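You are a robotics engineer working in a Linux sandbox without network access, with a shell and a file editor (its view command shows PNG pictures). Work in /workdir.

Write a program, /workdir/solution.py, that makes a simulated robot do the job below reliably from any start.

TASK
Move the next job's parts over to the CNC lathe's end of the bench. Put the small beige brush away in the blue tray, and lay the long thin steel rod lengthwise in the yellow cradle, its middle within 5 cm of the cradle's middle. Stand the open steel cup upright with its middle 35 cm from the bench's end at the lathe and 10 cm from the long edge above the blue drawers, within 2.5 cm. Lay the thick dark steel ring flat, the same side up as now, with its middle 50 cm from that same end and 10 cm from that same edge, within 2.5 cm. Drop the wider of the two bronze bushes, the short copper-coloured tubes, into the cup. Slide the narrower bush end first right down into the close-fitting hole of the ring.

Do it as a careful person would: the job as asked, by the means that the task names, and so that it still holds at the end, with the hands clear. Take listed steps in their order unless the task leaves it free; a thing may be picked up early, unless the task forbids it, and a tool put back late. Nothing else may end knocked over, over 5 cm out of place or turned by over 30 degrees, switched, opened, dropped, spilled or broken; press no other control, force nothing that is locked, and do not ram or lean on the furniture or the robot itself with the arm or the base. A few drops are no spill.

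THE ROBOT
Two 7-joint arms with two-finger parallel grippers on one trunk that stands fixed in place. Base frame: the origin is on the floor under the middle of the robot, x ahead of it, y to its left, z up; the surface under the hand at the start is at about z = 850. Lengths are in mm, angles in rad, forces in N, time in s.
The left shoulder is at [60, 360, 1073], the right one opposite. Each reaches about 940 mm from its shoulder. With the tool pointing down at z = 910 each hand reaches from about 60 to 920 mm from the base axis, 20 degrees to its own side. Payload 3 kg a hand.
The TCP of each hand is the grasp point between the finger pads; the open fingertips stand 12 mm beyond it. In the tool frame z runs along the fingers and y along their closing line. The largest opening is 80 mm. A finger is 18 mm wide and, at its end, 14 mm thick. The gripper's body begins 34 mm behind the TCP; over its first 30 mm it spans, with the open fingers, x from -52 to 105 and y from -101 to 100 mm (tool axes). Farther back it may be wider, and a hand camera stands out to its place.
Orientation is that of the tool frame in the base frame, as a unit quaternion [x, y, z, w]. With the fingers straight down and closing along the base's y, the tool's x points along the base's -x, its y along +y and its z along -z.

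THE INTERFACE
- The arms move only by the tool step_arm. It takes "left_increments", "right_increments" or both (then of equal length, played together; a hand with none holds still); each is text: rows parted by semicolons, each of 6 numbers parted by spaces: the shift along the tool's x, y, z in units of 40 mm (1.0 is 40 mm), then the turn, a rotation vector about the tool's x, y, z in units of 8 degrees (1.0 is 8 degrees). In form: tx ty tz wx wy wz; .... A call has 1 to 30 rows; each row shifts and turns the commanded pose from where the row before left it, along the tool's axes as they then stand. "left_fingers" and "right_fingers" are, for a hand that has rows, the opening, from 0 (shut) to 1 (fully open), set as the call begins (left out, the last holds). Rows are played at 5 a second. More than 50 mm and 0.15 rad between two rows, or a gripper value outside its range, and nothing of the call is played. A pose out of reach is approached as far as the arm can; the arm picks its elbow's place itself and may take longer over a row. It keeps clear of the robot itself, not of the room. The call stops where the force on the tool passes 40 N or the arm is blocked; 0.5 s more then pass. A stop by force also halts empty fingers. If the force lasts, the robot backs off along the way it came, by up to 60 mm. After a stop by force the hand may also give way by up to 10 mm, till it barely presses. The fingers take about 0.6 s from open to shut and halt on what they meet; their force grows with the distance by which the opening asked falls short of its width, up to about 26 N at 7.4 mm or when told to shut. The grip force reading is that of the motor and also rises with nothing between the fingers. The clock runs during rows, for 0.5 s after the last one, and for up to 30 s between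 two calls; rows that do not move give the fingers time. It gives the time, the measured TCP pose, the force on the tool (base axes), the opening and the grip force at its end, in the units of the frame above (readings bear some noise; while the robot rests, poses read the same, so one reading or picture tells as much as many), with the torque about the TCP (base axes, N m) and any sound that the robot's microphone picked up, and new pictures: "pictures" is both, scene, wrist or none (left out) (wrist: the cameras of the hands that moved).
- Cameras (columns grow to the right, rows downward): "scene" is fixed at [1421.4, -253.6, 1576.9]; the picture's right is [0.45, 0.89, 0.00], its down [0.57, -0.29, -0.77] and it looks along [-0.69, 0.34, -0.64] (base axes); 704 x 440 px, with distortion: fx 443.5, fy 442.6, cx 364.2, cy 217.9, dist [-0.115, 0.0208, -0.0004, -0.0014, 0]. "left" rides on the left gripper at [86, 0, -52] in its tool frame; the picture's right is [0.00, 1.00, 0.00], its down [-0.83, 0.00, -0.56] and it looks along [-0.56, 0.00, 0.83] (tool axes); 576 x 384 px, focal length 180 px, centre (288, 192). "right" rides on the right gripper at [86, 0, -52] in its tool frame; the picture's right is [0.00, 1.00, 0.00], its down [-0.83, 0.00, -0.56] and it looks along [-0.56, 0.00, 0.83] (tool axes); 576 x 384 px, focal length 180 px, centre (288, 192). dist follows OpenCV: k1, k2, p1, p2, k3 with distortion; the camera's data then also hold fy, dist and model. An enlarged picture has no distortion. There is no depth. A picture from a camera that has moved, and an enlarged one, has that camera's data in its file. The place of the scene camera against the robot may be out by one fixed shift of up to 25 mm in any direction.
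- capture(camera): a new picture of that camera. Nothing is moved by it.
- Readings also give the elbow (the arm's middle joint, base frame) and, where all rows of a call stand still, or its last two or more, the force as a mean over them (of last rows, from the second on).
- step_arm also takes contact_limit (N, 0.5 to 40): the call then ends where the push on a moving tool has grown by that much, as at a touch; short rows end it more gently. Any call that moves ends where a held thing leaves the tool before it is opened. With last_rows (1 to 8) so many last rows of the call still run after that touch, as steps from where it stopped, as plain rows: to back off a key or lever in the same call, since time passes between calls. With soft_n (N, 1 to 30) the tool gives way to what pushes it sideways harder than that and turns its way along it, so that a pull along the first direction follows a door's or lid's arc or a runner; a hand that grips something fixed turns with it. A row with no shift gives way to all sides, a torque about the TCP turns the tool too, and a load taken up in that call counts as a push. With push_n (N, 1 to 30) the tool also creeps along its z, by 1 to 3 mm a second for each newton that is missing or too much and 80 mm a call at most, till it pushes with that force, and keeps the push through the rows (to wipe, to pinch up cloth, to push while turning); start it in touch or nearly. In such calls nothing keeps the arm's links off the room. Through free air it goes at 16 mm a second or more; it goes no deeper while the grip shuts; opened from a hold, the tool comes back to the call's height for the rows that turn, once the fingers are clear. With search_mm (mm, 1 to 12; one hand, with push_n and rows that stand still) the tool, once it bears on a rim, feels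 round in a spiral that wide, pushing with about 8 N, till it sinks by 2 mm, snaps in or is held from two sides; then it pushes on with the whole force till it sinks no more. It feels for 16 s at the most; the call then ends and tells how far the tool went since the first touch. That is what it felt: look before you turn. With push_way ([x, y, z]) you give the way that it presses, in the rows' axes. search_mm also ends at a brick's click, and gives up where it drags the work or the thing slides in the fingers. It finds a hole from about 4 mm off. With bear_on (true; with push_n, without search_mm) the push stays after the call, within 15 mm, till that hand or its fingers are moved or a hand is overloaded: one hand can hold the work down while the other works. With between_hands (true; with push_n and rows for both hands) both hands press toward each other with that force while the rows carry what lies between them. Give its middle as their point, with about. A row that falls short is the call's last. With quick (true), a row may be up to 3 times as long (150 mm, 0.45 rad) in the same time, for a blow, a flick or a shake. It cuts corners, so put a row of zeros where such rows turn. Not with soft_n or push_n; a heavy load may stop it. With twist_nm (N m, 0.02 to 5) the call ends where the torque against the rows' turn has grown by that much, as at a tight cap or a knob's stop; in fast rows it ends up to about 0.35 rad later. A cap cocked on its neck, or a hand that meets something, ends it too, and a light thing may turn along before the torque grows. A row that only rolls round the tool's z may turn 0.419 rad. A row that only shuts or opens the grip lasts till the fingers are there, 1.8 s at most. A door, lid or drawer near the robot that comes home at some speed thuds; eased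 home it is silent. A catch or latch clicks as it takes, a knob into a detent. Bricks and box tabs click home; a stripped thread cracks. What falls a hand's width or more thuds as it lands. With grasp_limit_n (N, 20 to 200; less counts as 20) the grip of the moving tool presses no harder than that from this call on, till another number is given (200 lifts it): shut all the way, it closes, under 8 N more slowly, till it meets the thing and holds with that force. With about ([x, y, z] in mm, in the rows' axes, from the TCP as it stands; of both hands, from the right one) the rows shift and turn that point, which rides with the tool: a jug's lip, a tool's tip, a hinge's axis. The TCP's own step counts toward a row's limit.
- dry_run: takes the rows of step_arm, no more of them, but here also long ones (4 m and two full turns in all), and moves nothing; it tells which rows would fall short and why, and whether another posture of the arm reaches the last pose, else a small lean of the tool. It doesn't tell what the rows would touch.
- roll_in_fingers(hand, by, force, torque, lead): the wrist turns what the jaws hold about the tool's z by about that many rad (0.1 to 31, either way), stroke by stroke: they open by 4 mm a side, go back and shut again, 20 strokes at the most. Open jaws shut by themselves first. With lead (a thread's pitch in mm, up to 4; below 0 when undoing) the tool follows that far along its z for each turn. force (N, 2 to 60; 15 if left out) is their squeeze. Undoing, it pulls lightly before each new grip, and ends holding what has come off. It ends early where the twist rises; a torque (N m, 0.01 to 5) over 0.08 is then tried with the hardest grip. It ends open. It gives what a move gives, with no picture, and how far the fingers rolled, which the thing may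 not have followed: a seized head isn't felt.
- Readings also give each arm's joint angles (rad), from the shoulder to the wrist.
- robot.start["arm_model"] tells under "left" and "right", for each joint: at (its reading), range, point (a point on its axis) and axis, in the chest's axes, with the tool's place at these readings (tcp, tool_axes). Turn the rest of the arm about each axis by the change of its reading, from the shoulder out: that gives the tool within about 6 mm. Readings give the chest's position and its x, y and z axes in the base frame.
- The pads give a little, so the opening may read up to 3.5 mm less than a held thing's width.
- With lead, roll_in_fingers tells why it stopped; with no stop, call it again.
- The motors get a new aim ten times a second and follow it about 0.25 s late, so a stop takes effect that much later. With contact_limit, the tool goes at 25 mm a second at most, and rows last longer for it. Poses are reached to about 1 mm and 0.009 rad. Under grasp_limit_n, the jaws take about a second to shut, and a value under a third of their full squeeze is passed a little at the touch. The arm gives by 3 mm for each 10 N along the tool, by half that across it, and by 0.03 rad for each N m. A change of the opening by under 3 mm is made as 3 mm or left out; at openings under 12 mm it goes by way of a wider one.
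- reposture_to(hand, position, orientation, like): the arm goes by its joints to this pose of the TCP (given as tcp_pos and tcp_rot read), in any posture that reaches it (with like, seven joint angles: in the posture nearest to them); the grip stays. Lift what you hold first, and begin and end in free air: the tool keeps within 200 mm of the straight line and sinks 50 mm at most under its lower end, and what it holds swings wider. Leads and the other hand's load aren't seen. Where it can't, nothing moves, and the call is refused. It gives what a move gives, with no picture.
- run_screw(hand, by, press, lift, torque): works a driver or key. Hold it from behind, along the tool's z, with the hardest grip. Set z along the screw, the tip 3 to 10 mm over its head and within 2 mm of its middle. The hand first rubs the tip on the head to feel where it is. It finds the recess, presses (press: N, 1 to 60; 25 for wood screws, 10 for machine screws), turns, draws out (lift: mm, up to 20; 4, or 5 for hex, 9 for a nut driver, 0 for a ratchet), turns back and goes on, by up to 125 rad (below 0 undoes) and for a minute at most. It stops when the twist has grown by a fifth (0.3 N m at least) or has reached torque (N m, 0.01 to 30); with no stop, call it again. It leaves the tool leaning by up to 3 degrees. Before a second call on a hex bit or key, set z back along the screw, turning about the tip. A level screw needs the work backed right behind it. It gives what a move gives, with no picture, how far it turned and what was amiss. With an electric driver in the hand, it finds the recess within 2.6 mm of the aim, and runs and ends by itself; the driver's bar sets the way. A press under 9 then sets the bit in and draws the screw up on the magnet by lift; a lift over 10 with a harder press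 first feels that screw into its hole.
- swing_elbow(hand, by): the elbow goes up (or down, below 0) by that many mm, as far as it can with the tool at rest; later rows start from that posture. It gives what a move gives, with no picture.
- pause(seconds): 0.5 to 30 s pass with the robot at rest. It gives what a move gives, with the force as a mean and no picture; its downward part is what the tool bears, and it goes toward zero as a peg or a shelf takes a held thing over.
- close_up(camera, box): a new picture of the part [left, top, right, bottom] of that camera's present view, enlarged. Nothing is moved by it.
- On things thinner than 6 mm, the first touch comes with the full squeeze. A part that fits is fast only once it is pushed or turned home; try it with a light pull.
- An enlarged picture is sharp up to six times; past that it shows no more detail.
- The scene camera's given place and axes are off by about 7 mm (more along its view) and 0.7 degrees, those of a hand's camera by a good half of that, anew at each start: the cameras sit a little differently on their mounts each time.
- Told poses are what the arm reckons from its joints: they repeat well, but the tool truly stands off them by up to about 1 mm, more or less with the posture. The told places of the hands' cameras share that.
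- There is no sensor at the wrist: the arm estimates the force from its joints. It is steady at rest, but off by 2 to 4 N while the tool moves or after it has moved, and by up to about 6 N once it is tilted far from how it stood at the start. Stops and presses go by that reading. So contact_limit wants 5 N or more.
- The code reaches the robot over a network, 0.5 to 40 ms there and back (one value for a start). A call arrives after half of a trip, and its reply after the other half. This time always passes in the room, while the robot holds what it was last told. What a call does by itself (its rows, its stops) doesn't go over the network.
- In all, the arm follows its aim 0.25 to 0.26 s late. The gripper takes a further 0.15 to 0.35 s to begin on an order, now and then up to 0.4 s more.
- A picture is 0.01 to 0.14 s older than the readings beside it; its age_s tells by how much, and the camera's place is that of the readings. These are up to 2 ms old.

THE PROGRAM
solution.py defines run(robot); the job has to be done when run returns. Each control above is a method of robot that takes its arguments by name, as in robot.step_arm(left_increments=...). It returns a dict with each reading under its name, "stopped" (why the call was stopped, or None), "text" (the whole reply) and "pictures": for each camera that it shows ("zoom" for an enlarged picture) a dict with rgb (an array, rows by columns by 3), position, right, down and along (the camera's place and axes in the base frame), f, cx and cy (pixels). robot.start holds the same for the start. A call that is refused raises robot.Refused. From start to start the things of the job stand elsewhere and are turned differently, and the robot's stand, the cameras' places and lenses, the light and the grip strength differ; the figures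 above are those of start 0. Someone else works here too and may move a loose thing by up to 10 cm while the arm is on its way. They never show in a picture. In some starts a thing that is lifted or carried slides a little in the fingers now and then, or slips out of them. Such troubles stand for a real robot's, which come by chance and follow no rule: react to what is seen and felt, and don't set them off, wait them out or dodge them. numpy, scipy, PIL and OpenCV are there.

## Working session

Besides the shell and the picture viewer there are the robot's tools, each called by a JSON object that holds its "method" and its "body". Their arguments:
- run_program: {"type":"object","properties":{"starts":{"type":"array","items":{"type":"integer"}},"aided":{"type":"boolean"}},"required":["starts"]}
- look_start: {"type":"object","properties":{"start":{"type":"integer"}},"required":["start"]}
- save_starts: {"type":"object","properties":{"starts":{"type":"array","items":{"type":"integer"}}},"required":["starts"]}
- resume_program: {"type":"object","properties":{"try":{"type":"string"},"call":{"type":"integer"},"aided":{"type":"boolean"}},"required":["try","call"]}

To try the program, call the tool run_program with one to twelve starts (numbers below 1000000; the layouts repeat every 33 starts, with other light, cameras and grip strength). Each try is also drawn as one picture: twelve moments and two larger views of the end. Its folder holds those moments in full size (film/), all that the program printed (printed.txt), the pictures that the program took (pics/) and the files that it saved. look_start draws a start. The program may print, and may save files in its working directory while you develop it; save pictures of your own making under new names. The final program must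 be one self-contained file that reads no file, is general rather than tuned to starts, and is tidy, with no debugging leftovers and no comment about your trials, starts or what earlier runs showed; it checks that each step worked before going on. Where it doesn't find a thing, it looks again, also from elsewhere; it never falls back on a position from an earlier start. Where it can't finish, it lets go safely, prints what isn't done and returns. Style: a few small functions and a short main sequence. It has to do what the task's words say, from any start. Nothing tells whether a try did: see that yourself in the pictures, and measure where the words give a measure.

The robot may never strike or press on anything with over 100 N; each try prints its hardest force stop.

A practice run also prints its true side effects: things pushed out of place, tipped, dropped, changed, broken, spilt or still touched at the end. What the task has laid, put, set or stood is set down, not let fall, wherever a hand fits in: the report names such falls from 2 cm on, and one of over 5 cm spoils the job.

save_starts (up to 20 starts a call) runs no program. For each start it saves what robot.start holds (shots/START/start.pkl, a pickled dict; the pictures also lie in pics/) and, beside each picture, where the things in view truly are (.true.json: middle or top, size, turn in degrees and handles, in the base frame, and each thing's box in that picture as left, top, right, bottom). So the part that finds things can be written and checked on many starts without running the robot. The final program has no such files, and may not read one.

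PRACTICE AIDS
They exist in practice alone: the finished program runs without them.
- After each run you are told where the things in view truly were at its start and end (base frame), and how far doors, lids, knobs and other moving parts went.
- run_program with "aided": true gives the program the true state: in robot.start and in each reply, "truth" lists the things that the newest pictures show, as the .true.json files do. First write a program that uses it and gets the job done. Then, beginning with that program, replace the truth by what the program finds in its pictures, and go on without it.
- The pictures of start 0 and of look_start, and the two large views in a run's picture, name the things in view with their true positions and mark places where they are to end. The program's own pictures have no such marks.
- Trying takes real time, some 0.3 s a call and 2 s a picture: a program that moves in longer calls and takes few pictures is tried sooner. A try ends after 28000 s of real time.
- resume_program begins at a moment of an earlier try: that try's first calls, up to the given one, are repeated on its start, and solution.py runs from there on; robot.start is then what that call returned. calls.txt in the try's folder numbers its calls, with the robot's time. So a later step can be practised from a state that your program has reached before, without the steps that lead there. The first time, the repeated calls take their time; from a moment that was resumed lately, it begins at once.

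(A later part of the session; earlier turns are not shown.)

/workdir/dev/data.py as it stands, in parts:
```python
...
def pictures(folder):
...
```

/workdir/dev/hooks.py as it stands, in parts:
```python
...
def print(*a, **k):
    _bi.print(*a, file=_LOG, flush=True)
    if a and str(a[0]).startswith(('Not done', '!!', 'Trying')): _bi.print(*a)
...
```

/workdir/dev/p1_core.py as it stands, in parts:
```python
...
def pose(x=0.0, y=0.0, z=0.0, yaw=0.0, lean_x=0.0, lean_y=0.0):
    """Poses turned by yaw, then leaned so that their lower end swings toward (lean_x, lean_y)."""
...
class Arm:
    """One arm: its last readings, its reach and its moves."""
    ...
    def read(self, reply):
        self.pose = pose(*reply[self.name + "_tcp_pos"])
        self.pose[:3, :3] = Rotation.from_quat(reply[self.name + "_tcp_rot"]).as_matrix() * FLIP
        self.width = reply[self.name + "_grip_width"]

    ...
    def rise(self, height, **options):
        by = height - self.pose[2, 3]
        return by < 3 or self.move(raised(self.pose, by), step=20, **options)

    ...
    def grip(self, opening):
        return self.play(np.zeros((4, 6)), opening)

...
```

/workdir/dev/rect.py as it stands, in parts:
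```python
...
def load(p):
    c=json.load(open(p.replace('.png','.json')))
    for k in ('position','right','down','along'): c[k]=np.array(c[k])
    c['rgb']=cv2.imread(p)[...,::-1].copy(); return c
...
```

```bash
cd /workdir/dev && cat p4_job.py; cat hooks.py; cat log.sh build.sh
```

```text
# ---------------------------------------------------------------- handling

def lower(arm, goal, step=4.0, force=6):
    """Goes down till it touches; gives how far it stays over the goal."""
    for _ in range(3):
        height = arm.pose[2, 3]
        if arm.move(goal, step, contact_limit=force) or height - arm.pose[2, 3] < 2:
            break
    return arm.pose[2, 3] - goal[2, 3]


def aim(cell, arm, thing, hand):
    """Looks at a thing from above; gives the pose to take it in, or None if things no longer lie as planned."""
    planned = thing.pose
    cell.go(arm, hover_over(hand), opening=thing.opening)
    cell.look(arm, thing)
    moved = thing.pose @ np.linalg.inv(planned)
    room = clearance(apply(moved @ hand[None], hand_points(thing.opening)), cell.others(thing), thing.pose[2, 3])[0]
    if thing.lost or apart(thing.pose, planned) > 20 or abs(numbers(moved)[3]) > 0.2 or room < 3:
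        return None
    return moved @ hand


def lift(arm, grasp):
    arm.rise(arm.pose[2, 3] + CARRY - (arm.pose @ np.linalg.inv(grasp))[2, 3])


def take(arm, thing, grasp, hand):
    if not arm.move(raised(hand, 45), step=20, contact_limit=10) or lower(arm, hand, step=6) > 3:
        thing.blocked.append(hand)
        raise Trouble(f"the hand does not get down to the {thing.name}")
    arm.grip(0)
    if abs(arm.width - thing.width) > 5:
        arm.grip(thing.opening)
        raise Trouble(f"the {thing.name} is not between the fingers")
    lift(arm, grasp)


def carry(cell, arm, grasp, goal, landing=best_landing):
    """Brings what the hand holds over its best site, as it looks from there; gives the hand's pose at the site."""
    for looks in range(4):
        hand = landing(cell, arm, grasp, goal)
        over = raised(hand, CARRY - (hand @ np.linalg.inv(grasp))[2, 3])
        if looks and apart(over, arm.pose) < 10 and np.abs(over - arm.pose)[:3, :3].max() < 0.3:
            return hand
        if not (arm.holds() and arm.move(over, step=25) and arm.holds()):
            raise Trouble(f"the {goal.thing.name} was lost on the way")
        cell.look(arm, goal.host, goal.thing, grasp)
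        if goal.host and goal.host.lost:
            raise Trouble(f"the {goal.host.name} does not show")
    return hand


def let_go(arm, thing):
    arm.grip(min(thing.opening, arm.width + 12))


def set_down(cell, arm, grasp, goal):
    hand = carry(cell, arm, grasp, goal)
    arm.move(raised(hand, 25), step=15, contact_limit=10)
    gap = lower(arm, raised(hand, -4), step=3)
    print('   set down gap', round(gap - 4, 1))
    if gap > 20:
        raise Trouble(f"something is in the way of the {goal.thing.name}")
    let_go(arm, goal.thing)


def drop_in(cell, arm, grasp, goal):
    hand = carry(cell, arm, grasp, goal)
    if lower(arm, raised(hand, -14)) > 9:
        raise Trouble(f"the {goal.thing.name} does not go in")
    let_go(arm, goal.thing)


def dipped(side, shift, depth, lean):
    """The narrow bush in the frame of the hole's mouth, leaned by so many degrees about one edge of its foot."""
    return pose(0, side * (16 + shift), -depth) @ pose(lean_y=-side * np.radians(lean)) @ pose(0, -side * 16)


def best_dip(cell, arm, grasp, goal):
    """The cost of dipping the bush into its hole, the hand's upright pose at the mouth, and the side to lean to."""
    options = []
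    for side in (1, -1):
        leaned = dipped(side, 0, 0, 18) @ grasp
        hands, costs = hand_costs(arm, goal.thing, leaned, goal.sites()[0], cell.others(goal.thing))
        options.append((costs[0], hands[0] @ np.linalg.inv(leaned) @ grasp, side))
    return min(options, key=lambda option: option[0])


def slide_in(cell, arm, grasp, goal):
    """Dips the bush's edge into the hole, rights the bush against the hole's side, lowers it and presses it home."""
    mouth = carry(cell, arm, grasp, goal, lambda *args: best_dip(*args)[1]) @ np.linalg.inv(grasp)
    cost, _, side = best_dip(cell, arm, grasp, goal)
    if not np.isfinite(cost):
        raise Trouble("there is no room to lean the narrow bush")
    arm.move(mouth @ dipped(side, -3, -12, 18) @ grasp, step=15, contact_limit=10)
    touch = 8 - lower(arm, mouth @ dipped(side, -3, 8, 18) @ grasp, step=2.5)
    k = np.arange(25)
    arm.follow(mouth @ dipped(side, np.interp(k, [0, 7, 21], [-3, 1.5, 4]), touch + np.interp(k, [0, 7, 18, 24], [0, 1.5, 2.5, 6]),
                              np.interp(k, [7, 21], [18, 0])) @ grasp)
    gap = lower(arm, raised(arm.pose, (mouth @ grasp)[2, 3] - 15 - arm.pose[2, 3]), step=3)
    print('   slide touch', round(touch, 1), 'gap', round(gap, 1), 'side', side)
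    if gap > 6 or not arm.holds():
        raise Trouble("the narrow bush does not go in")
    let_go(arm, goal.thing)
    press_home(arm, pose(*arm.pose[:2, 3], BENCH + goal.thing.top()[0, 2] + 12, numbers(arm.pose)[3]))


def press_home(arm, hand):
    arm.rise(hand[2, 3] + 22)
    arm.move(raised(hand, 22), opening=6)
    print('   press', round(lower(arm, raised(hand, -4), step=3, force=8) - 4, 1))


def put_aside(cell, arm, thing, grasp):
    """Lets go safely of what the hand holds."""
    lift(arm, grasp)
    with suppress(Trouble):
        set_down(cell, arm, grasp, aside(cell, thing))
    if arm.holds():
        lower(arm, raised(arm.pose, BENCH - 4 - (arm.pose @ np.linalg.inv(grasp))[2, 3]))
        let_go(arm, thing)


def shift(cell, arm, grasp, hand, goal):
    """Makes one planned move of a thing, and looks where it has come to."""
    thing = goal.thing
    print(thing.name, arm.name, 'direct' if goal.reached else 'relay', numbers(hand).round(2), numbers(grasp).round(2))
    hand = aim(cell, arm, thing, hand)
    if hand is None:
        print('   replan')
        return
    try:
        take(arm, thing, grasp, hand)
        (goal.deliver or set_down)(cell, arm, grasp, goal)
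    except Trouble as trouble:
        print(f"Trying again, as {trouble}.")
        if arm.holds():
            put_aside(cell, arm, thing, grasp)
    cell.expect(thing, arm.pose @ np.linalg.inv(grasp))
    arm.rise(HOVER)
    arm.grip(thing.opening)
    cell.look(arm, thing)


def bring(cell, goal):
    """Moves a thing, from hand to hand where it must, till it is seen at its goal; gives the number of moves."""
    for moves in range(12):
        for thing in filter(None, (goal.host, goal.thing)):
            cell.find(thing)
        if goal.reached():
            return moves
        shift(cell, *(plan(cell, goal) or plan_clearing(cell, goal)))
    raise Trouble(f"the {goal.thing.name} does not get to its place")


# ---------------------------------------------------------------- the job

def within(thing, host):
    """The numbers of a thing's pose in another one's frame."""
    return numbers(np.linalg.inv(host.pose) @ thing.pose)


def brush_in_tray(cell, brush, tray):
    def sites():
        local = poses(np.arange(-54, 55, 9), np.arange(-32, 33, 8), tray.floor, np.radians(np.arange(0, 180, 12)))
        local = local[(np.abs(apply(local, brush.footprint())[..., :2]) < [82, 57]).all((1, 2))]
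        return with_room(brush, tray.pose @ local, apart(local, pose()) / 50, cell.others(brush), 5, 14)

    def reached():
        x, y = within(brush, tray)[:2]
        return abs(x) < 66 and abs(y) < 42
    return Goal(brush, sites, reached, tray)


def rod_in_cradle(rod, cradle):
    def sites():
        along, roll = grid((0, 7, 14, 21), np.radians((0, -5, 5, -10, 10, -16, 16))).T
        local = pose(along, 0, cradle.floor + 8, 0, 0, roll) @ pose(z=-8)
        return np.concatenate(cradle.turned(cradle.pose)[:, None] @ local), np.tile(abs(along - 7) / 10 + 12 * abs(roll), 2)

    def reached():
        x, y, _, yaw = within(rod, cradle)[:4]
        return np.hypot(x, y) < 38 and abs(y) < 18 and abs(np.sin(yaw)) < 0.1
    return Goal(rod, sites, reached, cradle)


def on_its_place(cell, thing):
    place, play = cell.corner @ PLACES[thing.name], poses((-6, 0, 6), (-6, 0, 6))
    return Goal(thing, lambda: with_room(thing, place @ play, apart(play, pose()), cell.others(thing), 3, 10),
                lambda: apart(thing.pose, place) < 17)


def bush_in(bush, host, deliver):
    return Goal(bush, lambda: (raised(host.pose, host.top()[0, 2])[None], np.zeros(1)),
                lambda: apart(bush.pose, host.pose) < 14 and bush.pose[2, 3] < BENCH + 9, host, deliver)


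def work(cell):
    """Goes through the job, and again till a fresh look shows all of it done; gives what isn't done."""
    cradle, tray, brush, rod, cup, ring, wide, narrow = cell.things.values()
    goals = [brush_in_tray(cell, brush, tray), rod_in_cradle(rod, cradle), on_its_place(cell, cup),
             on_its_place(cell, ring), bush_in(wide, cup, drop_in), bush_in(narrow, ring, slide_in)]
    for _ in range(3):
        moves, troubles = 0, []
        for goal in goals:
            try:
                moves += bring(cell, goal)
            except Trouble as trouble:
                troubles.append(trouble)
        if not moves:
            break
        for thing in cell.things.values():
            thing.lost = True
    return troubles


def run(robot):
    cell = Cell(robot)
    try:
        cell.survey()
        troubles = work(cell)
        for arm in cell.arms:
            arm.travel(arm.rest)
    except (Trouble, robot.Refused) as trouble:
        troubles = [trouble]
    for trouble in troubles:
        print("Not done:", trouble)

# ---- development harness
import pickle as _pk, time as _tm, builtins as _bi
_NAMES = {"yellow cradle": "cradle", "bush tray": "tray", "small hand brush": "brush", "long drift": "rod", "steel housing": "cup",
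          "ring gauge": "ring", "large bronze bush": "wide bush", "small bronze bush": "narrow bush", "bench front strip": "strip"}
_LOG = open('log.txt', 'w')
np.set_printoptions(suppress=True, linewidth=200)
def print(*a, **k):
    _bi.print(*a, file=_LOG, flush=True)
    if a and str(a[0]).startswith(('Not done', '!!', 'Trying')): _bi.print(*a)
class _Spy:
    def __init__(s, robot):
        s.r = robot; s.start = robot.start; s.Refused = robot.Refused; s.n = 0; s.meta = []; s.truth = {}; s.last = robot.start
        s.note(robot.start)
    def note(s, r):
        for t in r.get('truth', []):
            if t['name'] in _NAMES: s.truth[_NAMES[t['name']]] = {k: t[k] for k in t if k not in ('name', 'box')}
    def __getattr__(s, name):
        f = getattr(s.r, name)
        def g(**k):
            r = f(**k); s.n += 1; s.note(r)
            if 'left_tcp_pos' in r: s.last = r
            for c, p in r.get('pictures', {}).items():
                s.meta.append(dict(n=s.n, cam=k.get('camera', c), kind=c, truth=dict(s.truth), seen=[_NAMES.get(t['name']) for t in r.get('truth', [])],
                                   read={a: b for a, b in s.last.items() if a.endswith(('_pos', '_rot', '_width'))}))
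            if r.get('stopped'):
                a = 'left' if 'left_increments' in k else 'right'
                print('      [%d] stop' % s.n, r[a + '_tcp_pos'], r[a + '_ft_force'], r[a + '_grip_width'], r['stopped'][:110])
            if name == 'step_arm':
                extra = [l for l in r['text'].split('\n') if 'sound' in l or 'heard' in l or 'thud' in l]
                if extra: print('      [%d]' % s.n, extra)
            return r
        return g
def _true(n):
    t = SPY.truth.get(n)
    if t:
        p = t.get('centre') or t['top']
        return pose(p[0], p[1], t.get('foot_top_z', [850])[0], np.radians(t['yaw'])), t.get('tilt', 0), p
    return None, 0, None
_look = Cell.look
def _look2(self, arm, expected=None, held=None, grasp=None):
    seen = _look(self, arm, expected, held, grasp)
    out = []
    for th in self.things.values():
        T, tilt, c = _true(th.name)
        tag = th.name[:4]
        if th is held:
            if T is not None: out.append('HELD %s tilt %s w %.1f' % ((np.linalg.inv(arm.pose) @ np.r_[c, 1] - np.linalg.inv(grasp) @ np.r_[th.top()[0] / 2, 1])[:3].round(1), tilt, arm.width))
        elif T is None:
            if th is expected: out.append('%s %s %s' % (tag.upper(), self.scores.get(th.name), numbers(th.pose)[:4].round(1)))
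        elif th.pose is not None:
            e = numbers(np.linalg.inv(T) @ th.pose); bad = np.linalg.norm(e[:3]) > 12 or (th.turns < 3 and abs(wrap(e[3] * th.turns)) > .2)
            if th is expected or bad: out.append('%s %s %s%s' % (tag.upper() if th is expected else tag, self.scores.get(th.name), e[:3 if th.turns > 2 else 4].round(1), ' tilt %s' % tilt if tilt else ''))
    print('    [%d] look %s' % (SPY.n, arm.name[0]), ' | '.join(out))
    return seen
Cell.look = _look2
_survey = Cell.survey
def _survey2(self):
    _survey(self); p = SPY.truth.get('strip', {}).get('top')
    print('corner', numbers(self.corner)[[0, 1, 3]].round(3), self.scores, p and (p[0] - 123, p[1] - 700))
Cell.survey = _survey2
_run = run
def run(robot):
    global SPY
    SPY = spy = _Spy(robot)
    t0 = _tm.time(); c0 = _tm.process_time()
    try:
        _run(spy)
    finally:
        if 'truth' in robot.start:
            spy.capture(camera='scene')
            print('END', {k: (v.get('centre') or v['top'], v['yaw'], v.get('tilt')) for k, v in spy.truth.items()})
        print('real', round(_tm.time() - t0), 'cpu', round(_tm.process_time() - c0))
        _pk.dump(spy.meta, open('meta.pkl', 'wb'))
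#!/bin/bash
sed -e 's/stopped in row [0-9]* (\(.\)[a-z]* hand): /\1 /; s/the force on the tool changed by as much.*/touch/; s/; the commanded.*//' "$@" | cut -c1-${W:-200}
#!/bin/bash
cd /workdir; cat dev/p1_core.py dev/p2_things.py dev/p3_sight.py dev/p3_cell.py dev/p4_job.py "$@" > solution.py; python3 -m pyflakes solution.py 2>/dev/null; python3 -c "import ast;ast.parse(open('solution.py').read())"
```

```bash
cd /workdir && W=190 dev/log.sh runs/009_start72/log.txt | head -70; cat runs/009_start72/printed.txt | head -30; ls runs/009_start72 runs/009_start72/film
```

```text
    [3] look l 
    [5] look l rod 0.57 [-13.2  -3.2   0.    0. ]
    [7] look l 
    [9] look l 
    [12] look r 
    [14] look r 
    [16] look r 
corner [ 522.547 -549.48     0.004] 0.7954048898094962 (522.0, -550.0)
brush right relay [ 790.06 -146.74  888.5    -0.02   -0.     -0.  ] [ 0.   0.  28.5  0.  -0.  -0. ]
    [20] look r BRUS 0.83 [0.6 0.1 0.  0. ]
    [26] look r HELD [0.2 0.2 0.2] tilt 0 w 35.7
      [28] stop [592.5, 160.5, 878.8] [0.4, 1.1, 2.3] 35.7 r touch
      [29] stop [592.4, 160.3, 878.8] [0.3, 1.1, 2.0] 35.7 r touch
   set down gap 0.3
    [33] look r BRUS 0.83 [-0.2  0.3  0.   0. ]
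brush left direct [592.09 159.79 878.42   0.53   0.18   0.11] [-0.73  0.   28.42  0.    0.21 -0.  ]
    [36] look l BRUS 0.79 [-1.1 -0.3  0.  -0. ]
    [42] look l TRAY 0.74 [ 1.2 -0.5  0.   3.1] | HELD [ 1.   0.8 -1. ] tilt 0 w 35.4
    [44] look l TRAY 0.72 [-0.1 -1.1  0.  -3.1] | HELD [ 0.8 -0.  -1.1] tilt 0 w 35.4
      [46] stop [864.9, 308.0, 882.9] [-1.9, -0.4, 3.1] 35.4 l touch
      [47] stop [864.9, 307.9, 882.9] [-2.2, -0.2, 3.6] 35.4 l touch
   set down gap 0.5
    [51] look l BRUS 0.68 [ 1.9 -0.   0.  -0. ]
rod left relay [689.97 468.1  864.     1.01  -0.    -0.  ] [-28.     0.    14.     3.14  -0.    -0.  ]
    [53] look l ROD 0.69 [-0.7 -0.   0.   0. ]
    [60] look l HELD [-1.4  0.1 -1.5] tilt 0 w 17.7
      [62] stop [552.5, 159.8, 865.3] [-0.2, 1.2, -1.2] 17.7 l touch
      [63] stop [552.5, 159.9, 865.3] [0.5, 1.2, -1.2] 17.7 l touch
   set down gap 1.3
    [67] look l ROD 0.62 [-2.8 -0.2  0.  -0. ]
rod right direct [552.2  159.21 864.     0.78  -0.    -0.  ] [-28.   0.  14.   0.  -0.  -0.]
    [70] look r ROD 0.57 [-6.1 -0.   0.  -0. ]
    [76] look r CRAD 0.52 [-13.4  -0.2   0.   -0. ] | HELD [ 62.    0.9 -33. ] tilt 18 w 17.7 | wide None [93.5 36.9  0. ]
    [78] look r CRAD 0.56 [-13.3   0.1   0.    0. ] | HELD [ 62.2   1.7 -32.9] tilt 21 w 18.0 | wide None [93.5 36.9  0. ]
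Trying again, as the rod cannot be set down.
    [80] look r HELD [ 61.8  -0.8 -33.3] tilt 18 w 17.7 | wide None [93.5 36.9  0. ]
      [82] stop [713.7, -19.7, 873.3] [2.2, 0.9, 0.1] 15.4 r touch
      [83] stop [713.8, -19.6, 873.3] [2.0, 0.4, -1.0] 15.4 r touch
   set down gap 9.3
    [87] look r ROD 0.6 [ 1.  -0.4  4.  -0. ] tilt 60 | wide None [93.5 36.9  0. ]
rod right direct [764.5   24.09 865.82   0.78   0.17   0.17] [-28.85   0.    15.82   0.     0.24  -0.  ]
    [89] look r ROD 0.63 [-4.  -0.4  4.  -0. ] tilt 60
    [95] look r CRAD 0.48 [-7.   0.2  0.   0. ] | HELD [ 3.5 -0.1 -1.1] tilt 43 w 17.7
      [97] stop [893.2, -211.5, 879.8] [-0.7, 2.1, -1.7] 17.7 r touch
      [98] stop [893.2, -211.5, 879.8] [0.7, 2.4, -1.3] 17.7 r touch
   set down gap 4.3
    [102] look r ROD 0.56 [-9.2 -0.5  4.  -0. ] tilt 60
cup right direct [565.24  25.44 890.5    0.52  -0.    -0.  ] [ 0.   0.  40.5  0.  -0.  -0. ]
    [104] look r CUP 0.59 [ 0.1 -0.4  0. ]
    [110] look r HELD [-0.6  0.  -0.2] tilt 0 w 67.9
      [112] stop [621.1, -199.2, 890.7] [1.4, 0.7, -8.7] 67.9 r touch
      [113] stop [621.2, -199.3, 890.7] [1.5, 0.9, -8.4] 67.9 r touch
   set down gap 0.2
    [117] look r rod 0.55 [-26.1   0.    4.   -0.1] tilt 60 | CUP 0.56 [ 0.4 -0.7  0. ]
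ring right direct [662.4  106.96 869.5    0.79  -0.    -0.  ] [ 0.  26.6 19.5  0.  -0.  -0. ]
    [119] look r rod None [-26.1   0.    4.   -0.1] tilt 60 | RING 0.65 [-1. -0.  0.]
    [125] look r rod 0.43 [-36.1   1.1   4.   -0.1] tilt 60 | HELD [ 0.1 -0.6  0.2] tilt 0 w 26.4
      [127] stop [607.7, -25.9, 869.1] [0.6, 2.9, -4.2] 26.4 r touch
      [128] stop [607.8, -25.7, 869.1] [1.1, 3.2, -4.5] 26.4 r touch
   set down gap -0.4
    [132] look r rod 0.42 [-37.1  -0.    4.   -0.1] tilt 60 | RING 0.65 [0.1 0.2 0. ]
wide bush left direct [789.71 152.33 880.47  -0.26   0.13  -0.04] [-0.49  0.   30.47  0.    0.14 -0.  ]
    [135] look l rod 0.5 [12.  -2.3  4.  -3.1] tilt 60 | WIDE 0.83 [0.3 0.3 0. ]
    [141] look l rod 0.52 [14.2 -2.7  4.  -0. ] tilt 60 | CUP 0.59 [ 1.5 -0.1  0. ] | HELD [ 1.3  0.2 -0. ] tilt 0 w 39.4
    [146] look l WIDE None [ 0.4  0.6 -8. ]
    [150] look r rod 0.55 [-12.8  -9.3   4.    0. ] tilt 60
narrow bush left direct [544.44 275.01 880.    -0.26  -0.    -0.  ] [ 0.  0. 30.  0. -0. -0.]
    [153] look l rod None [-12.8  -9.3   4.    0. ] tilt 60 | NARR 0.83 [-0.3  0.1  0. ]
    [159] look l rod None [-12.8  -9.3   4.    0. ] tilt 60 | RING 0.68 [-0.3 -0.6  0. ] | HELD [-0.8  0.2 -0.1] tilt 0 w 30.4
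      [161] stop [625.6, -42.5, 903.6] [0.1, 2.7, 2.3] 30.2 l touch
Trying again, as the rod cannot be set down.
runs/009_start72:
calls.txt
film
film.png
log.txt
meta.pkl
pics
printed.txt
solution.py

runs/009_start72/film:
00_0s.png
01_35s.png
02_58s.png
03_83s.png
04_103s.png
05_133s.png
06_162s.png
07_206s.png
08_244s.png
09_307s.png
10_362s.png
11_406s.png
```

```bash
cd /workdir && cat dev/lib.py dev/data.py dev/ev.py dev/replay.py dev/oracle.py dev/mont.py
```

```text
import sys; sys.path.insert(0,'/workdir/dev')
from data import *
exec(''.join(open('/workdir/dev/'+n).read() for n in ('p1_core.py','p2_things.py','p3_sight.py','p3_cell.py')))
np.set_printoptions(suppress=True, linewidth=200, precision=2)
def hand_of(m):
    a=m['cam']; r=m['read']; p=pose(*r[a+'_tcp_pos']); p[:3,:3]=Rotation.from_quat(r[a+'_tcp_rot']).as_matrix()*FLIP
    return p, r[a+'_grip_width']
def draw(im,view,looks,site,col,s=1):
    fr=np.linalg.inv(view.camera)@site; m=np.concatenate([g for _,g in looks.edges])
    P=apply(fr,m[:,:3]); w=m[:,3:6]@fr[:3,:3].T; side=m[:,6:9]@fr[:3,:3].T
    n=np.cross(w,P); n/=np.linalg.norm(n,axis=1,keepdims=True)
    px=view.pixels(P-m[:,9:10]*n)[(side*P).sum(1)<0]
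    for u,v in px: cv2.circle(im,(int((u+.5)*s),int((v+.5)*s)),1,col,-1)
import json, pickle, glob, os, cv2, numpy as np
from scipy.spatial.transform import Rotation
def pictures(folder):
    meta = pickle.load(open(folder + '/meta.pkl', 'rb'))
    files = [f for f in sorted(glob.glob(folder + '/pics/*.png')) if not os.path.basename(f).startswith('000_')]
    assert len(files) == len(meta), (folder, len(files), len(meta))
    for a, b in zip(meta[-2::-1], meta[:0:-1]):
        a['truth'] = {**b['truth'], **a['truth']}
    for f, m in zip(files, meta):
        if m['cam'] == 'scene': continue
        c = json.load(open(f[:-4] + '.json')); c['rgb'] = cv2.imread(f)[..., ::-1].copy()
        yield f, c, m
def tpose(m, name):
    t = m['truth'][name]; p = t.get('centre') or t['top']
    return p[0], p[1], t.get('foot_top_z', [850])[0], np.radians(t['yaw'])
def proj(c, P):
    q = (np.asarray(P, float) - c['position']) @ np.array([c['right'], c['down'], c['along']]).T
    return q[..., :2] / q[..., 2:] * c['f'] + [c['cx'], c['cy']]
import sys; sys.path.insert(0,'dev')
from lib import *
from multiprocessing import Pool
cv2.setNumThreads(1)
O=pickle.load(open('dev/oracle.pkl','rb')); looks=make_looks()
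names=sys.argv[2].split(',') if sys.argv[2]!='all' else list(looks)
def truth(m,n):
    if n=='corner':
        p=m['truth']['strip']['top']; return pose(p[0]-123,p[1]-700,850)
    return pose(*tpose(m,n))
def one(d):
    rng=np.random.default_rng(0); out=[]
    for k,(f,c,m) in enumerate(pictures(d)):
        if c['f']>200: continue
        v=View(c,*hand_of(m),O[d,m['cam']] if sys.argv[1]=='cal' else np.zeros(6))
        for n in names:
            l=looks[n]; T=truth(m,n); C=truth(m,'corner')
            g=v.guesses(l,T[2,3],20000,rng)
            if n=='corner': g=g[(g[:,0,0]>.98)&(np.abs(g[:,0,3]-550)<150)&(np.abs(g[:,1,3]+600)<200)]
            else: g=g[(g[:,0,3]>C[0,3])&(g[:,0,3]<C[0,3]+500)&(np.abs(g[:,1,3]-C[1,3]-700)<680)]
            share=v.score(l,T[None])[1][0]; dist=np.linalg.norm(T[:3,3]-v.camera[:3,3])
            if not len(g): out.append((n,d[-2:],k,0,share,dist,999,999,0)); continue
            g=g[np.argsort(-v.score(l,g,3)[0])[:200]]
            p,sc=v.settle(l,g,rng)
            if n=='rod': p,sc=v.settle(l,p@poses(np.arange(-120,121,4),0,0,[0,np.pi]),rng,20)
            e=numbers(np.linalg.inv(T)@p)
            t={'rod':1,'corner':1,'cradle':2,'tray':2,'brush':2}.get(n)
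            out.append((n,d[-2:],k,sc,share,dist,e[0],e[1],np.degrees(wrap(e[3]*t)/t) if t else 0))
    return out
R=sum(Pool(2).map(one,sorted(glob.glob('runs/008_start*'))),[])
pickle.dump(R,open('/tmp/ev.pkl','wb'))
for n in names:
    r=[x for x in R if x[0]==n]; a=np.array([x[3:] for x in r])
    ok=(np.abs(a[:,3])<(25 if n=='rod' else 12))&(np.abs(a[:,4])<12)&(np.abs(a[:,5])<10); vis=(a[:,1]>.75)&(a[:,2]<450)
    print('==',n,'visible',vis.sum(),'found',(ok&vis).sum(),'score pct',np.percentile(a[ok&vis,0],[0,3,10,50]),'rms',np.sqrt((a[ok&vis,3:]**2).mean(0)))
    for i in [i for i in np.argsort(-a[:,0]) if not ok[i]][:5]: print('   wrong',r[i][1:3],a[i].round(2))
    for i in [i for i in np.argsort(a[:,0]) if vis[i] and (not ok[i] or a[i,0]<.45)][:4]: print('   weak ',r[i][1:3],a[i].round(2))
import sys; sys.path.insert(0,'dev')
from lib import *
from multiprocessing import Pool
import time
cv2.setNumThreads(1)
class Fake:
    start=pickle.load(open('shots/0/start.pkl','rb'))
skip=eval(sys.argv[1])
def one(d):
    r=Fake(); cell=Cell(r); out=d[-2:]+'\n'; E=[]; t0=time.time()
    for k,(f,c,m) in enumerate(pictures(d)):
        if c['f']>200 or k in skip: continue
        arm=cell.left if m['cam']=='left' else cell.right
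        arm.pose,arm.width=hand_of(m); r.capture=lambda camera:{'pictures':{camera:c}}
        seen=cell.look(arm)
        for th in seen:
            e=numbers(np.linalg.inv(pose(*tpose(m,th.name)))@th.pose)
            if np.linalg.norm(e[:3])>14 or (th.turns<3 and abs(wrap(e[3]*th.turns))>.15): out+='  %d %s %s %s\n'%(k,th.name,e[:4].round(1),cell.scores[th.name])
        tgt={6:'brush',11:'cup',12:'ring',14:'narrow bush',16:'rod'}.get(k)
        if tgt:
            th=cell.things[tgt]; e=(np.linalg.inv(arm.pose)@th.pose)[:2,3]-(np.linalg.inv(arm.pose)@pose(*tpose(m,tgt)))[:2,3] if th.pose is not None else None
            E.append('%s %s %s'%(tgt[:4],e.round(1),cell.scores.get(tgt)))
        if k==10: out+='  missing %s\n'%[n for n,t in cell.things.items() if t.pose is None] if any(t.pose is None for t in cell.things.values()) else ''
    return out+'  '+' | '.join(E)+' t=%.0f'%(time.time()-t0)
for o in Pool(2).imap(one,sorted(glob.glob('runs/008_start*'))): print(o)
import sys; sys.path.insert(0,'dev')
from lib import *
looks=make_looks(); rng=np.random.default_rng(0)
TOP={'ring':24.5,'wide bush':35,'narrow bush':35}
try: out=pickle.load(open('dev/oracle.pkl','rb'))
except: out={}
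for d in sys.argv[1:]:
    pics=list(pictures(d))
    for arm in ('left','right'):
        e=np.zeros(6)
        for it in range(2):
            obs=[]
            for f,c,m in pics:
                if m['cam']!=arm or c['f']>200: continue
                v=View(c,*hand_of(m),e)
                for n,z in TOP.items():
                    T=pose(*tpose(m,n))
                    if v.score(looks[n],T[None])[1][0]<0.9 or T[2,3]>851: continue
                    g=T@poses(np.arange(-14,15,2),np.arange(-14,15,2))
                    p,sc=v.settle(looks[n],g,rng,6)
                    if sc>0.5:
                        q=apply(np.linalg.inv(v.camera)@p,np.array([[0,0,z]]))[0]
                        obs.append((v.told,q/np.linalg.norm(q),T[:3,3]+[0,0,z]))
            if len(obs)<3: break
            A,R,P=map(np.array,zip(*obs))
            def res(x):
                q=apply(np.linalg.inv(A@mount(x)),P[:,None])[:,0]
                return np.r_[np.cross(q,R).ravel()/0.5,x[:3]/3,x[3:]/0.005]
            s=least_squares(res,e,loss='soft_l1',x_scale=[1,1,1,.005,.005,.005]); e=s.x
        out[d,arm]=e
        if len(obs)>=3: print(d,arm,len(obs),e[:3],np.degrees(e[3:]),'rms',np.sqrt((res(e)[:-6]**2).sum()/len(obs)).round(2)*.5)
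pickle.dump(out,open('dev/oracle.pkl','wb'))
import sys, cv2, numpy as np
def mont(files, cols, out, scale=1.0):
    ims=[cv2.imread(f) for f in files]
    ims=[cv2.resize(i,None,fx=scale,fy=scale,interpolation=cv2.INTER_AREA if scale<1 else cv2.INTER_CUBIC) for i in ims]
    h=max(i.shape[0] for i in ims); w=max(i.shape[1] for i in ims)
    rows=(len(ims)+cols-1)//cols
    M=np.zeros((rows*h,cols*w,3),np.uint8)
    for k,i in enumerate(ims):
        i=i.copy(); cv2.putText(i,'/'.join(files[k].split('/')[-3::2]),(4,14),0,0.45,(0,255,255),1)
        M[k//cols*h:k//cols*h+i.shape[0],k%cols*w:k%cols*w+i.shape[1]]=i
    cv2.imwrite(out,M)
if __name__=='__main__':
    mont(sys.argv[4:],int(sys.argv[2]),sys.argv[1],float(sys.argv[3]))
```

```bash
cd /workdir && sed -n 68,84p runs/009_start72/calls.txt | cut -c1-330; python3 - <<'E'
import pickle
M=pickle.load(open('runs/009_start72/meta.pkl','rb'))
for m in M:
    if 66<=m['n']<=90:
        print(m['n'],m['read']['right_tcp_pos'],{k:m['truth'][k] for k in ('rod','cradle','wide bush')})
E
ls runs/009_start72/pics | grep png | head -30 | tr '\n' ' '
```

```text
68 161.9 s step_arm
69 166.0 s step_arm
70 166.0 s capture
71 170.6 s step_arm
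72 173.8 s step_arm
73 175.5 s step_arm
74 177.4 s step_arm
75 183.1 s step_arm
76 183.1 s capture
77 185.7 s step_arm
78 185.7 s capture
79 190.1 s step_arm
80 190.1 s capture
81 193.8 s step_arm
82 196.5 s step_arm
83 197.9 s step_arm
84 199.4 s step_arm
67 [471.2, -339.7, 1099.7] {'rod': {'centre': [574.0, 181.0, 858.0], 'size': [300.0, 18.0, 16.0], 'yaw': 45.0, 'tilt': 0, 'foot_top_z': [850.0, 866.0]}, 'cradle': {'centre': [790.0, -150.0, 881.0], 'size': [300.0, 170.0, 62.0], 'yaw': -90.0, 'tilt': 0, 'foot_top_z': [850.0, 912.0]}, 'wide bush': {'centre': [713.0, 216.0, 867.0], 'size': [40.0, 38.0, 35.0], 'yaw': 95.0, 'tilt': 0, 'foot_top_z': [850.0, 885.0]}}
70 [557.3, 159.0, 977.9] {'rod': {'centre': [574.0, 181.0, 858.0], 'size': [300.0, 18.0, 16.0], 'yaw': 45.0, 'tilt': 0, 'foot_top_z': [850.0, 866.0]}, 'cradle': {'centre': [790.0, -150.0, 881.0], 'size': [300.0, 170.0, 62.0], 'yaw': -90.0, 'tilt': 0, 'foot_top_z': [850.0, 912.0]}, 'wide bush': {'centre': [713.0, 216.0, 867.0], 'size': [40.0, 38.0, 35.0], 'yaw': 95.0, 'tilt': 0, 'foot_top_z': [850.0, 885.0]}}
76 [790.7, -172.1, 937.9] {'rod': {'centre': [790.0, -82.0, 899.0], 'size': [300.0, 18.0, 16.0], 'yaw': 91.0, 'tilt': 18, 'foot_top_z': [846.0, 952.0]}, 'cradle': {'centre': [849.0, -177.0, 881.0], 'size': [300.0, 170.0, 62.0], 'yaw': -106.0, 'tilt': 0, 'foot_top_z': [850.0, 912.0]}, 'wide bush': {'centre': [791.0, 152.0, 867.0], 'size': [40.0, 38.0, 35.0], 'yaw': 119.0, 'tilt': 0, 'foot_top_z': [850.0, 885.0]}}
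78 [845.4, -184.4, 938.5] {'rod': {'centre': [875.0, -99.0, 900.0], 'size': [300.0, 18.0, 16.0], 'yaw': 72.0, 'tilt': 21, 'foot_top_z': [845.0, 955.0]}, 'cradle': {'centre': [907.0, -194.0, 881.0], 'size': [300.0, 170.0, 62.0], 'yaw': -124.0, 'tilt': 0, 'foot_top_z': [850.0, 912.0]}, 'wide bush': {'centre': [791.0, 152.0, 867.0], 'size': [40.0, 38.0, 35.0], 'yaw': 119.0, 'tilt': 0, 'foot_top_z': [850.0, 885.0]}}
80 [712.4, -19.4, 940.4] {'rod': {'centre': [776.0, 44.0, 901.0], 'size': [300.0, 18.0, 16.0], 'yaw': 45.0, 'tilt': 18, 'foot_top_z': [846.0, 956.0]}, 'cradle': {'centre': [907.0, -194.0, 881.0], 'size': [300.0, 170.0, 62.0], 'yaw': -124.0, 'tilt': 0, 'foot_top_z': [850.0, 912.0]}, 'wide bush': {'centre': [791.0, 152.0, 867.0], 'size': [40.0, 38.0, 35.0], 'yaw': 119.0, 'tilt': 0, 'foot_top_z': [850.0, 885.0]}}
87 [713.0, -20.0, 979.9] {'rod': {'centre': [784.0, 44.0, 858.0], 'size': [300.0, 18.0, 16.0], 'yaw': 45.0, 'tilt': 60, 'foot_top_z': [846.0, 869.0]}, 'cradle': {'centre': [907.0, -194.0, 881.0], 'size': [300.0, 170.0, 62.0], 'yaw': -124.0, 'tilt': 0, 'foot_top_z': [850.0, 912.0]}, 'wide bush': {'centre': [791.0, 152.0, 867.0], 'size': [40.0, 38.0, 35.0], 'yaw': 119.0, 'tilt': 0, 'foot_top_z': [850.0, 885.0]}}
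89 [764.1, 23.8, 980.0] {'rod': {'centre': [784.0, 44.0, 858.0], 'size': [300.0, 18.0, 16.0], 'yaw': 45.0, 'tilt': 60, 'foot_top_z': [846.0, 869.0]}, 'cradle': {'centre': [907.0, -194.0, 881.0], 'size': [300.0, 170.0, 62.0], 'yaw': -124.0, 'tilt': 0, 'foot_top_z': [850.0, 912.0]}, 'wide bush': {'centre': [791.0, 152.0, 867.0], 'size': [40.0, 38.0, 35.0], 'yaw': 119.0, 'tilt': 0, 'foot_top_z': [850.0, 885.0]}}
000_left.png 000_right.png 000_scene.png 003_left.png 006_left.png 009_left.png 011_left.png 015_right.png 018_right.png 020_right.png 023_right.png 025_right.png 034_right.png 043_right.png 047_left.png 055_left.png 058_left.png 067_left.png 069_left.png 079_left.png 087_left.png 091_right.png 099_right.png 101_right.png 103_right.png 111_right.png 114_right.png 121_right.png 129_right.png 131_right.png 
```

```bash
cd /workdir && ls runs | tr '\n' ' '; grep -h -o "HELD \[[^]]*\] tilt [0-9]* w [0-9.]*" runs/009*/log.txt | awk '{print}' | python3 -c "
import sys,re
import numpy as np
n=0
for l in sys.stdin:
    v=np.array(l[l.index('[')+1:l.index(']')].split(),float); n+=1
    if np.abs(v).max()>2 or ' tilt 0' not in l: print(l.strip())
print(n)"; grep -h -i "slid\|slip" runs/*/printed.txt | sort | uniq -c | sort -rn | head -20
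```

```text
002_start0 003_start0 004_start1 005_start0 005_start3 006_start1 006_start10 006_start13 006_start19 007_start1 007_start10 007_start13 007_start19 008_start35 008_start37 008_start38 008_start39 008_start40 008_start41 008_start42 008_start44 008_start47 008_start48 008_start49 008_start51 009_start68 009_start70 009_start72 009_start73 HELD [0.4 0.3 0.4] tilt 1 w 68.6
HELD [-1.3  1.6  0.3] tilt 4 w 31.4
HELD [-1.2  1.3  0.3] tilt 4 w 30.4
HELD [ 4.  -0.3 -0.3] tilt 0 w 17.6
HELD [ 4.   0.1 -0.3] tilt 1 w 17.6
HELD [ 5.7 -0.4 -0. ] tilt 0 w 17.6
HELD [-0.2  0.1 -0.2] tilt 1 w 69.0
HELD [ 62.    0.9 -33. ] tilt 18 w 17.7
HELD [ 62.2   1.7 -32.9] tilt 21 w 18.0
HELD [ 61.8  -0.8 -33.3] tilt 18 w 17.7
HELD [ 3.5 -0.1 -1.1] tilt 43 w 17.7
HELD [ 1.   0.2 -0.6] tilt 1 w 35.7
HELD [-11.4   0.2   2.9] tilt 0 w 17.8
HELD [-11.7  -0.9   1.3] tilt 1 w 17.5
HELD [-10.2   0.2   1.3] tilt 1 w 17.5
HELD [-11.   -0.8  -1.3] tilt 1 w 17.5
HELD [-10.1   1.    3.1] tilt 1 w 17.8
HELD [-9.3 -0.6  3. ] tilt 1 w 17.8
HELD [-10.2   0.4   0.6] tilt 4 w 17.5
HELD [-11.   -0.9  -4.9] tilt 30 w 15.4
HELD [-11.3   0.3   2.8] tilt 61 w 17.8
HELD [-11.2  -0.8   2.6] tilt 60 w 17.8
HELD [-6.2  0.5  1.8] tilt 61 w 17.8
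HELD [ 0.8 -0.4  0.2] tilt 1 w 69.6
HELD [-0.4 -0.1 -0.2] tilt 1 w 26.2
HELD [ 2.2  1.4 -1.5] tilt 1 w 37.8
54
      1 {'stopped': None, 'text': 'every row is in reach', 'every row is in reach': '', 'truth': [{'name': 'small hand brush', 'centre': [840.0, -150.0, 877.0], 'size': [95.0, 36.0, 34.0], 'yaw': 0.0, 'tilt': 0, 'foot_top_z': [860.0, 894.0]}, {'name': 'bush tray', 'top': [949.0, 218.0, 854.0], 'size': [164.0, 114.0], 'yaw': 126.0}, {'name': 'long drift', 'centre': [796.0, 498.0, 858.0], 'size': [300.0, 18.0, 16.0], 'yaw': 8.0, 'tilt': 0, 'foot_top_z': [850.0, 866.0]}, {'name': 'yellow cradle seat', 'top': [840.0, -150.0, 877.0], 'size': [430.0, 200.0], 'yaw': -90.0}, {'name': 'steel housing', 'centre': [657.0, 221.0, 880.0], 'size': [70.0, 70.0, 60.0], 'yaw': -158.0, 'tilt': 0, 'foot_top_z': [850.0, 910.0]}, {'name': 'bench front strip', 'top': [695.0, 150.0, 850.0], 'size': [1360.0, 240.0], 'yaw': -90.0}, {'name': 'ring gauge', 'centre': [750.0, 90.0, 862.0], 'size': [80.0, 80.0, 25.0], 'yaw': -90.0, 'tilt': 0, 'foot_top_z': [850.0, 875.0]}, {'name': 'large bronze bush', 'centre': [707.0, 175.0, 867.0], 'size': [40.0, 38.0, 35.0], 'yaw': -16.0, 'tilt': 0, 'foot_top_z': [850.0, 885.0]}, {'name': 'small bronze bush', 'centre': [687.0, 367.0, 867.0], 'size': [32.0, 30.0, 35.0], 'yaw': -169.0, 'tilt': 0, 'foot_top_z': [850.0, 885.0]}, {'name': 'ring gauge bore', 'top': [750.0, 90.0, 850.0], 'size': [32.0, 32.0], 'yaw': -90.0}, {'name': 'kitchen scale tare button', 'centre': [854.0, 645.0, 869.0], 'handles': [[854.0, 645.0, 871.0]], 'moves': 'slides', 'axis': [0.0, 0.0, -1.0], 'now': -0.0, 'shut_open': [0.0, 2.0]}, {'name': 'left bench drawer', 'centre': [747.0, 467.0, 734.0], 'handles': [[549.0, 467.0, 750.0]], 'moves': 'slides', 'axis': [-1.0, 0.0, 0.0], 'now': 0.0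, 'shut_open': [0.0, 400.0]}, {'name': 'spindle jog button', 'centre': [550.0, -562.0, 1078.0], 'handles': [[550.0, -556.0, 1078.0]], 'moves': 'slides', 'axis': [0.0, -1.0, 0.0], 'now': -0.0, 'shut_open': [0.0, 4.0]}, {'name': 'turret index button', 'centre': [650.0, -562.0, 1078.0], 'handles': [[650.0, -556.0, 1078.0]], 'moves': 'slides', 'axis': [0.0, -1.0, 0.0], 'now': -0.0, 'shut_open': [0.0, 4.0]}, {'name': 'kitchen scale', 'centre': [940.0, 700.0, 859.0], 'size': [170.0, 220.0, 18.0], 'yaw': -90.0, 'tilt': 0, 'foot_top_z': [850.0, 868.0]}, {'name': 'work light switch', 'centre': [660.0, -557.0, 1208.0], 'handles': [[660.0, -549.0, 1208.0]], 'moves': 'turns', 'axis': [0.0, -1.0, 0.0], 'pivot': [660.0, -570.0, 1208.0], 'now': 30.0, 'shut_open': [-30.0, 30.0]}], 'pictures': {}}
      1 [{'name': 'small hand brush', 'centre': [840.0, -150.0, 877.0], 'size': [95.0, 36.0, 34.0], 'yaw': 0.0, 'tilt': 0, 'foot_top_z': [860.0, 894.0]}, {'name': 'bush tray', 'top': [949.0, 218.0, 854.0], 'size': [164.0, 114.0], 'yaw': 126.0}, {'name': 'long drift', 'centre': [796.0, 498.0, 858.0], 'size': [300.0, 18.0, 16.0], 'yaw': 8.0, 'tilt': 0, 'foot_top_z': [850.0, 866.0]}, {'name': 'yellow cradle seat', 'top': [840.0, -150.0, 877.0], 'size': [430.0, 200.0], 'yaw': -90.0}, {'name': 'steel housing', 'centre': [621.0, 160.0, 880.0], 'size': [70.0, 70.0, 60.0], 'yaw': -159.0, 'tilt': 0, 'foot_top_z': [850.0, 910.0]}, {'name': 'bench front strip', 'top': [695.0, 150.0, 850.0], 'size': [1360.0, 240.0], 'yaw': -90.0}, {'name': 'ring gauge', 'centre': [750.0, 90.0, 862.0], 'size': [80.0, 80.0, 25.0], 'yaw': -90.0, 'tilt': 0, 'foot_top_z': [850.0, 875.0]}, {'name': 'large bronze bush', 'centre': [707.0, 175.0, 867.0], 'size': [40.0, 38.0, 35.0], 'yaw': -16.0, 'tilt': 0, 'foot_top_z': [850.0, 885.0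]}, {'name': 'small bronze bush', 'centre': [687.0, 367.0, 867.0], 'size': [32.0, 30.0, 35.0], 'yaw': -169.0, 'tilt': 0, 'foot_top_z': [850.0, 885.0]}, {'name': 'ring gauge bore', 'top': [750.0, 90.0, 850.0], 'size': [32.0, 32.0], 'yaw': -90.0}, {'name': 'yellow cradle', 'centre': [840.0, -150.0, 881.0], 'size': [300.0, 170.0, 62.0], 'yaw': -90.0, 'tilt': 0, 'foot_top_z': [850.0, 912.0]}, {'name': 'work light switch', 'centre': [660.0, -557.0, 1208.0], 'handles': [[660.0, -549.0, 1208.0]], 'moves': 'turns', 'axis': [0.0, -1.0, 0.0], 'pivot': [660.0, -570.0, 1208.0], 'now': 30.0, 'shut_open': [-30.0, 30.0]}, {'name': 'turret index button', 'centre': [650.0, -562.0, 1078.0], 'handles': [[650.0, -556.0, 1078.0]], 'moves': 'slides', 'axis': [0.0, -1.0, 0.0], 'now': -0.0, 'shut_open': [0.0, 4.0]}, {'name': 'spindle jog button', 'centre': [550.0, -562.0, 1078.0], 'handles': [[550.0, -556.0, 1078.0]], 'moves': 'slides', 'axis': [0.0, -1.0, 0.0], 'now': -0.0, 'shut_open': [0.0, 4.0]}, {'name': 'lathe emergency stop', 'centre': [490.0, -545.0, 1205.0], 'handles': [[490.0, -541.0, 1205.0]], 'moves': 'slides', 'axis': [0.0, -1.0, 0.0], 'now': 0.0, 'shut_open': [0.0, 7.0]}, {'name': 'chuck button', 'centre': [750.0, -562.0, 1078.0], 'handles': [[750.0, -556.0, 1078.0]], 'moves': 'slides', 'axis': [0.0, -1.0, 0.0], 'now': -0.0, 'shut_open': [0.0, 4.0]}]
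```

```bash
cd /workdir && python3 dev/mont.py /tmp/m.png 3 0.85 runs/009_start72/pics/{079_left,091_right,099_right,121_right}.png $(python3 - <<'E'
import sys; sys.path.insert(0,'dev')
from data import *
for d in ('runs/009_start70','runs/009_start68'):
    for f,c,m in pictures(d):
        w=m['read'][m['cam']+'_grip_width']
        if 15<w<19: print(f); break
E
)
```

```text
(no output)
```

View /tmp/m.png

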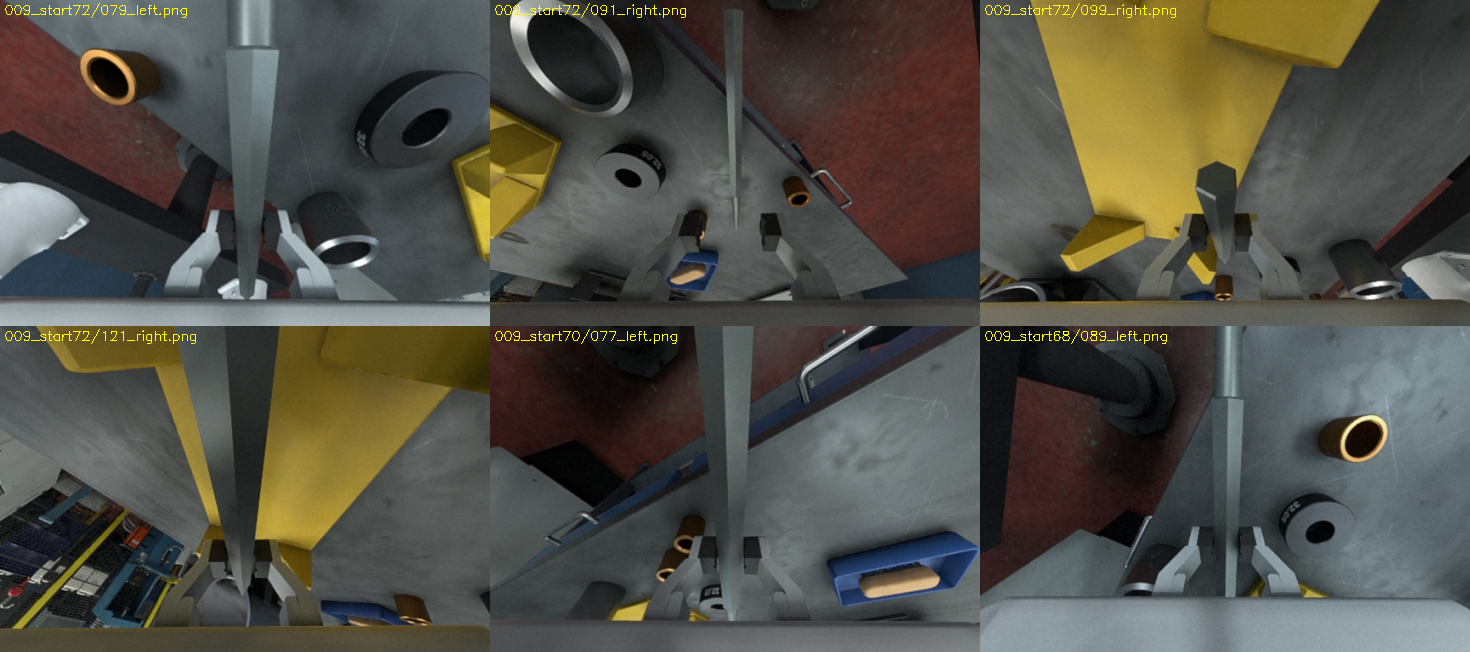

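```bash
cd /workdir && cat > dev/x_probe.py <<'E'

def run(robot):
    def tell(tag):
        r = robot.capture(camera="right")
        print(tag, arm.pose[:3, 3].round(1), arm.width, [(t["name"], t.get("centre"), t["yaw"], t.get("tilt")) for t in r["truth"] if t["name"] in ("long drift", "large bronze bush")])
    arm = Arm.__new__(Arm); arm.robot, arm.name, arm.side = robot, "right", -1
    arm.shoulder = np.array([60, -360, 1073.]); arm.read(robot.start)
    tell("down")
    arm.grip(0); tell("shut")
    for _ in range(3):
        arm.rise(arm.pose[2, 3] + 25); tell("up")
E
cat dev/p1_core.py dev/x_probe.py > solution.py
```

```text
(no output)
```

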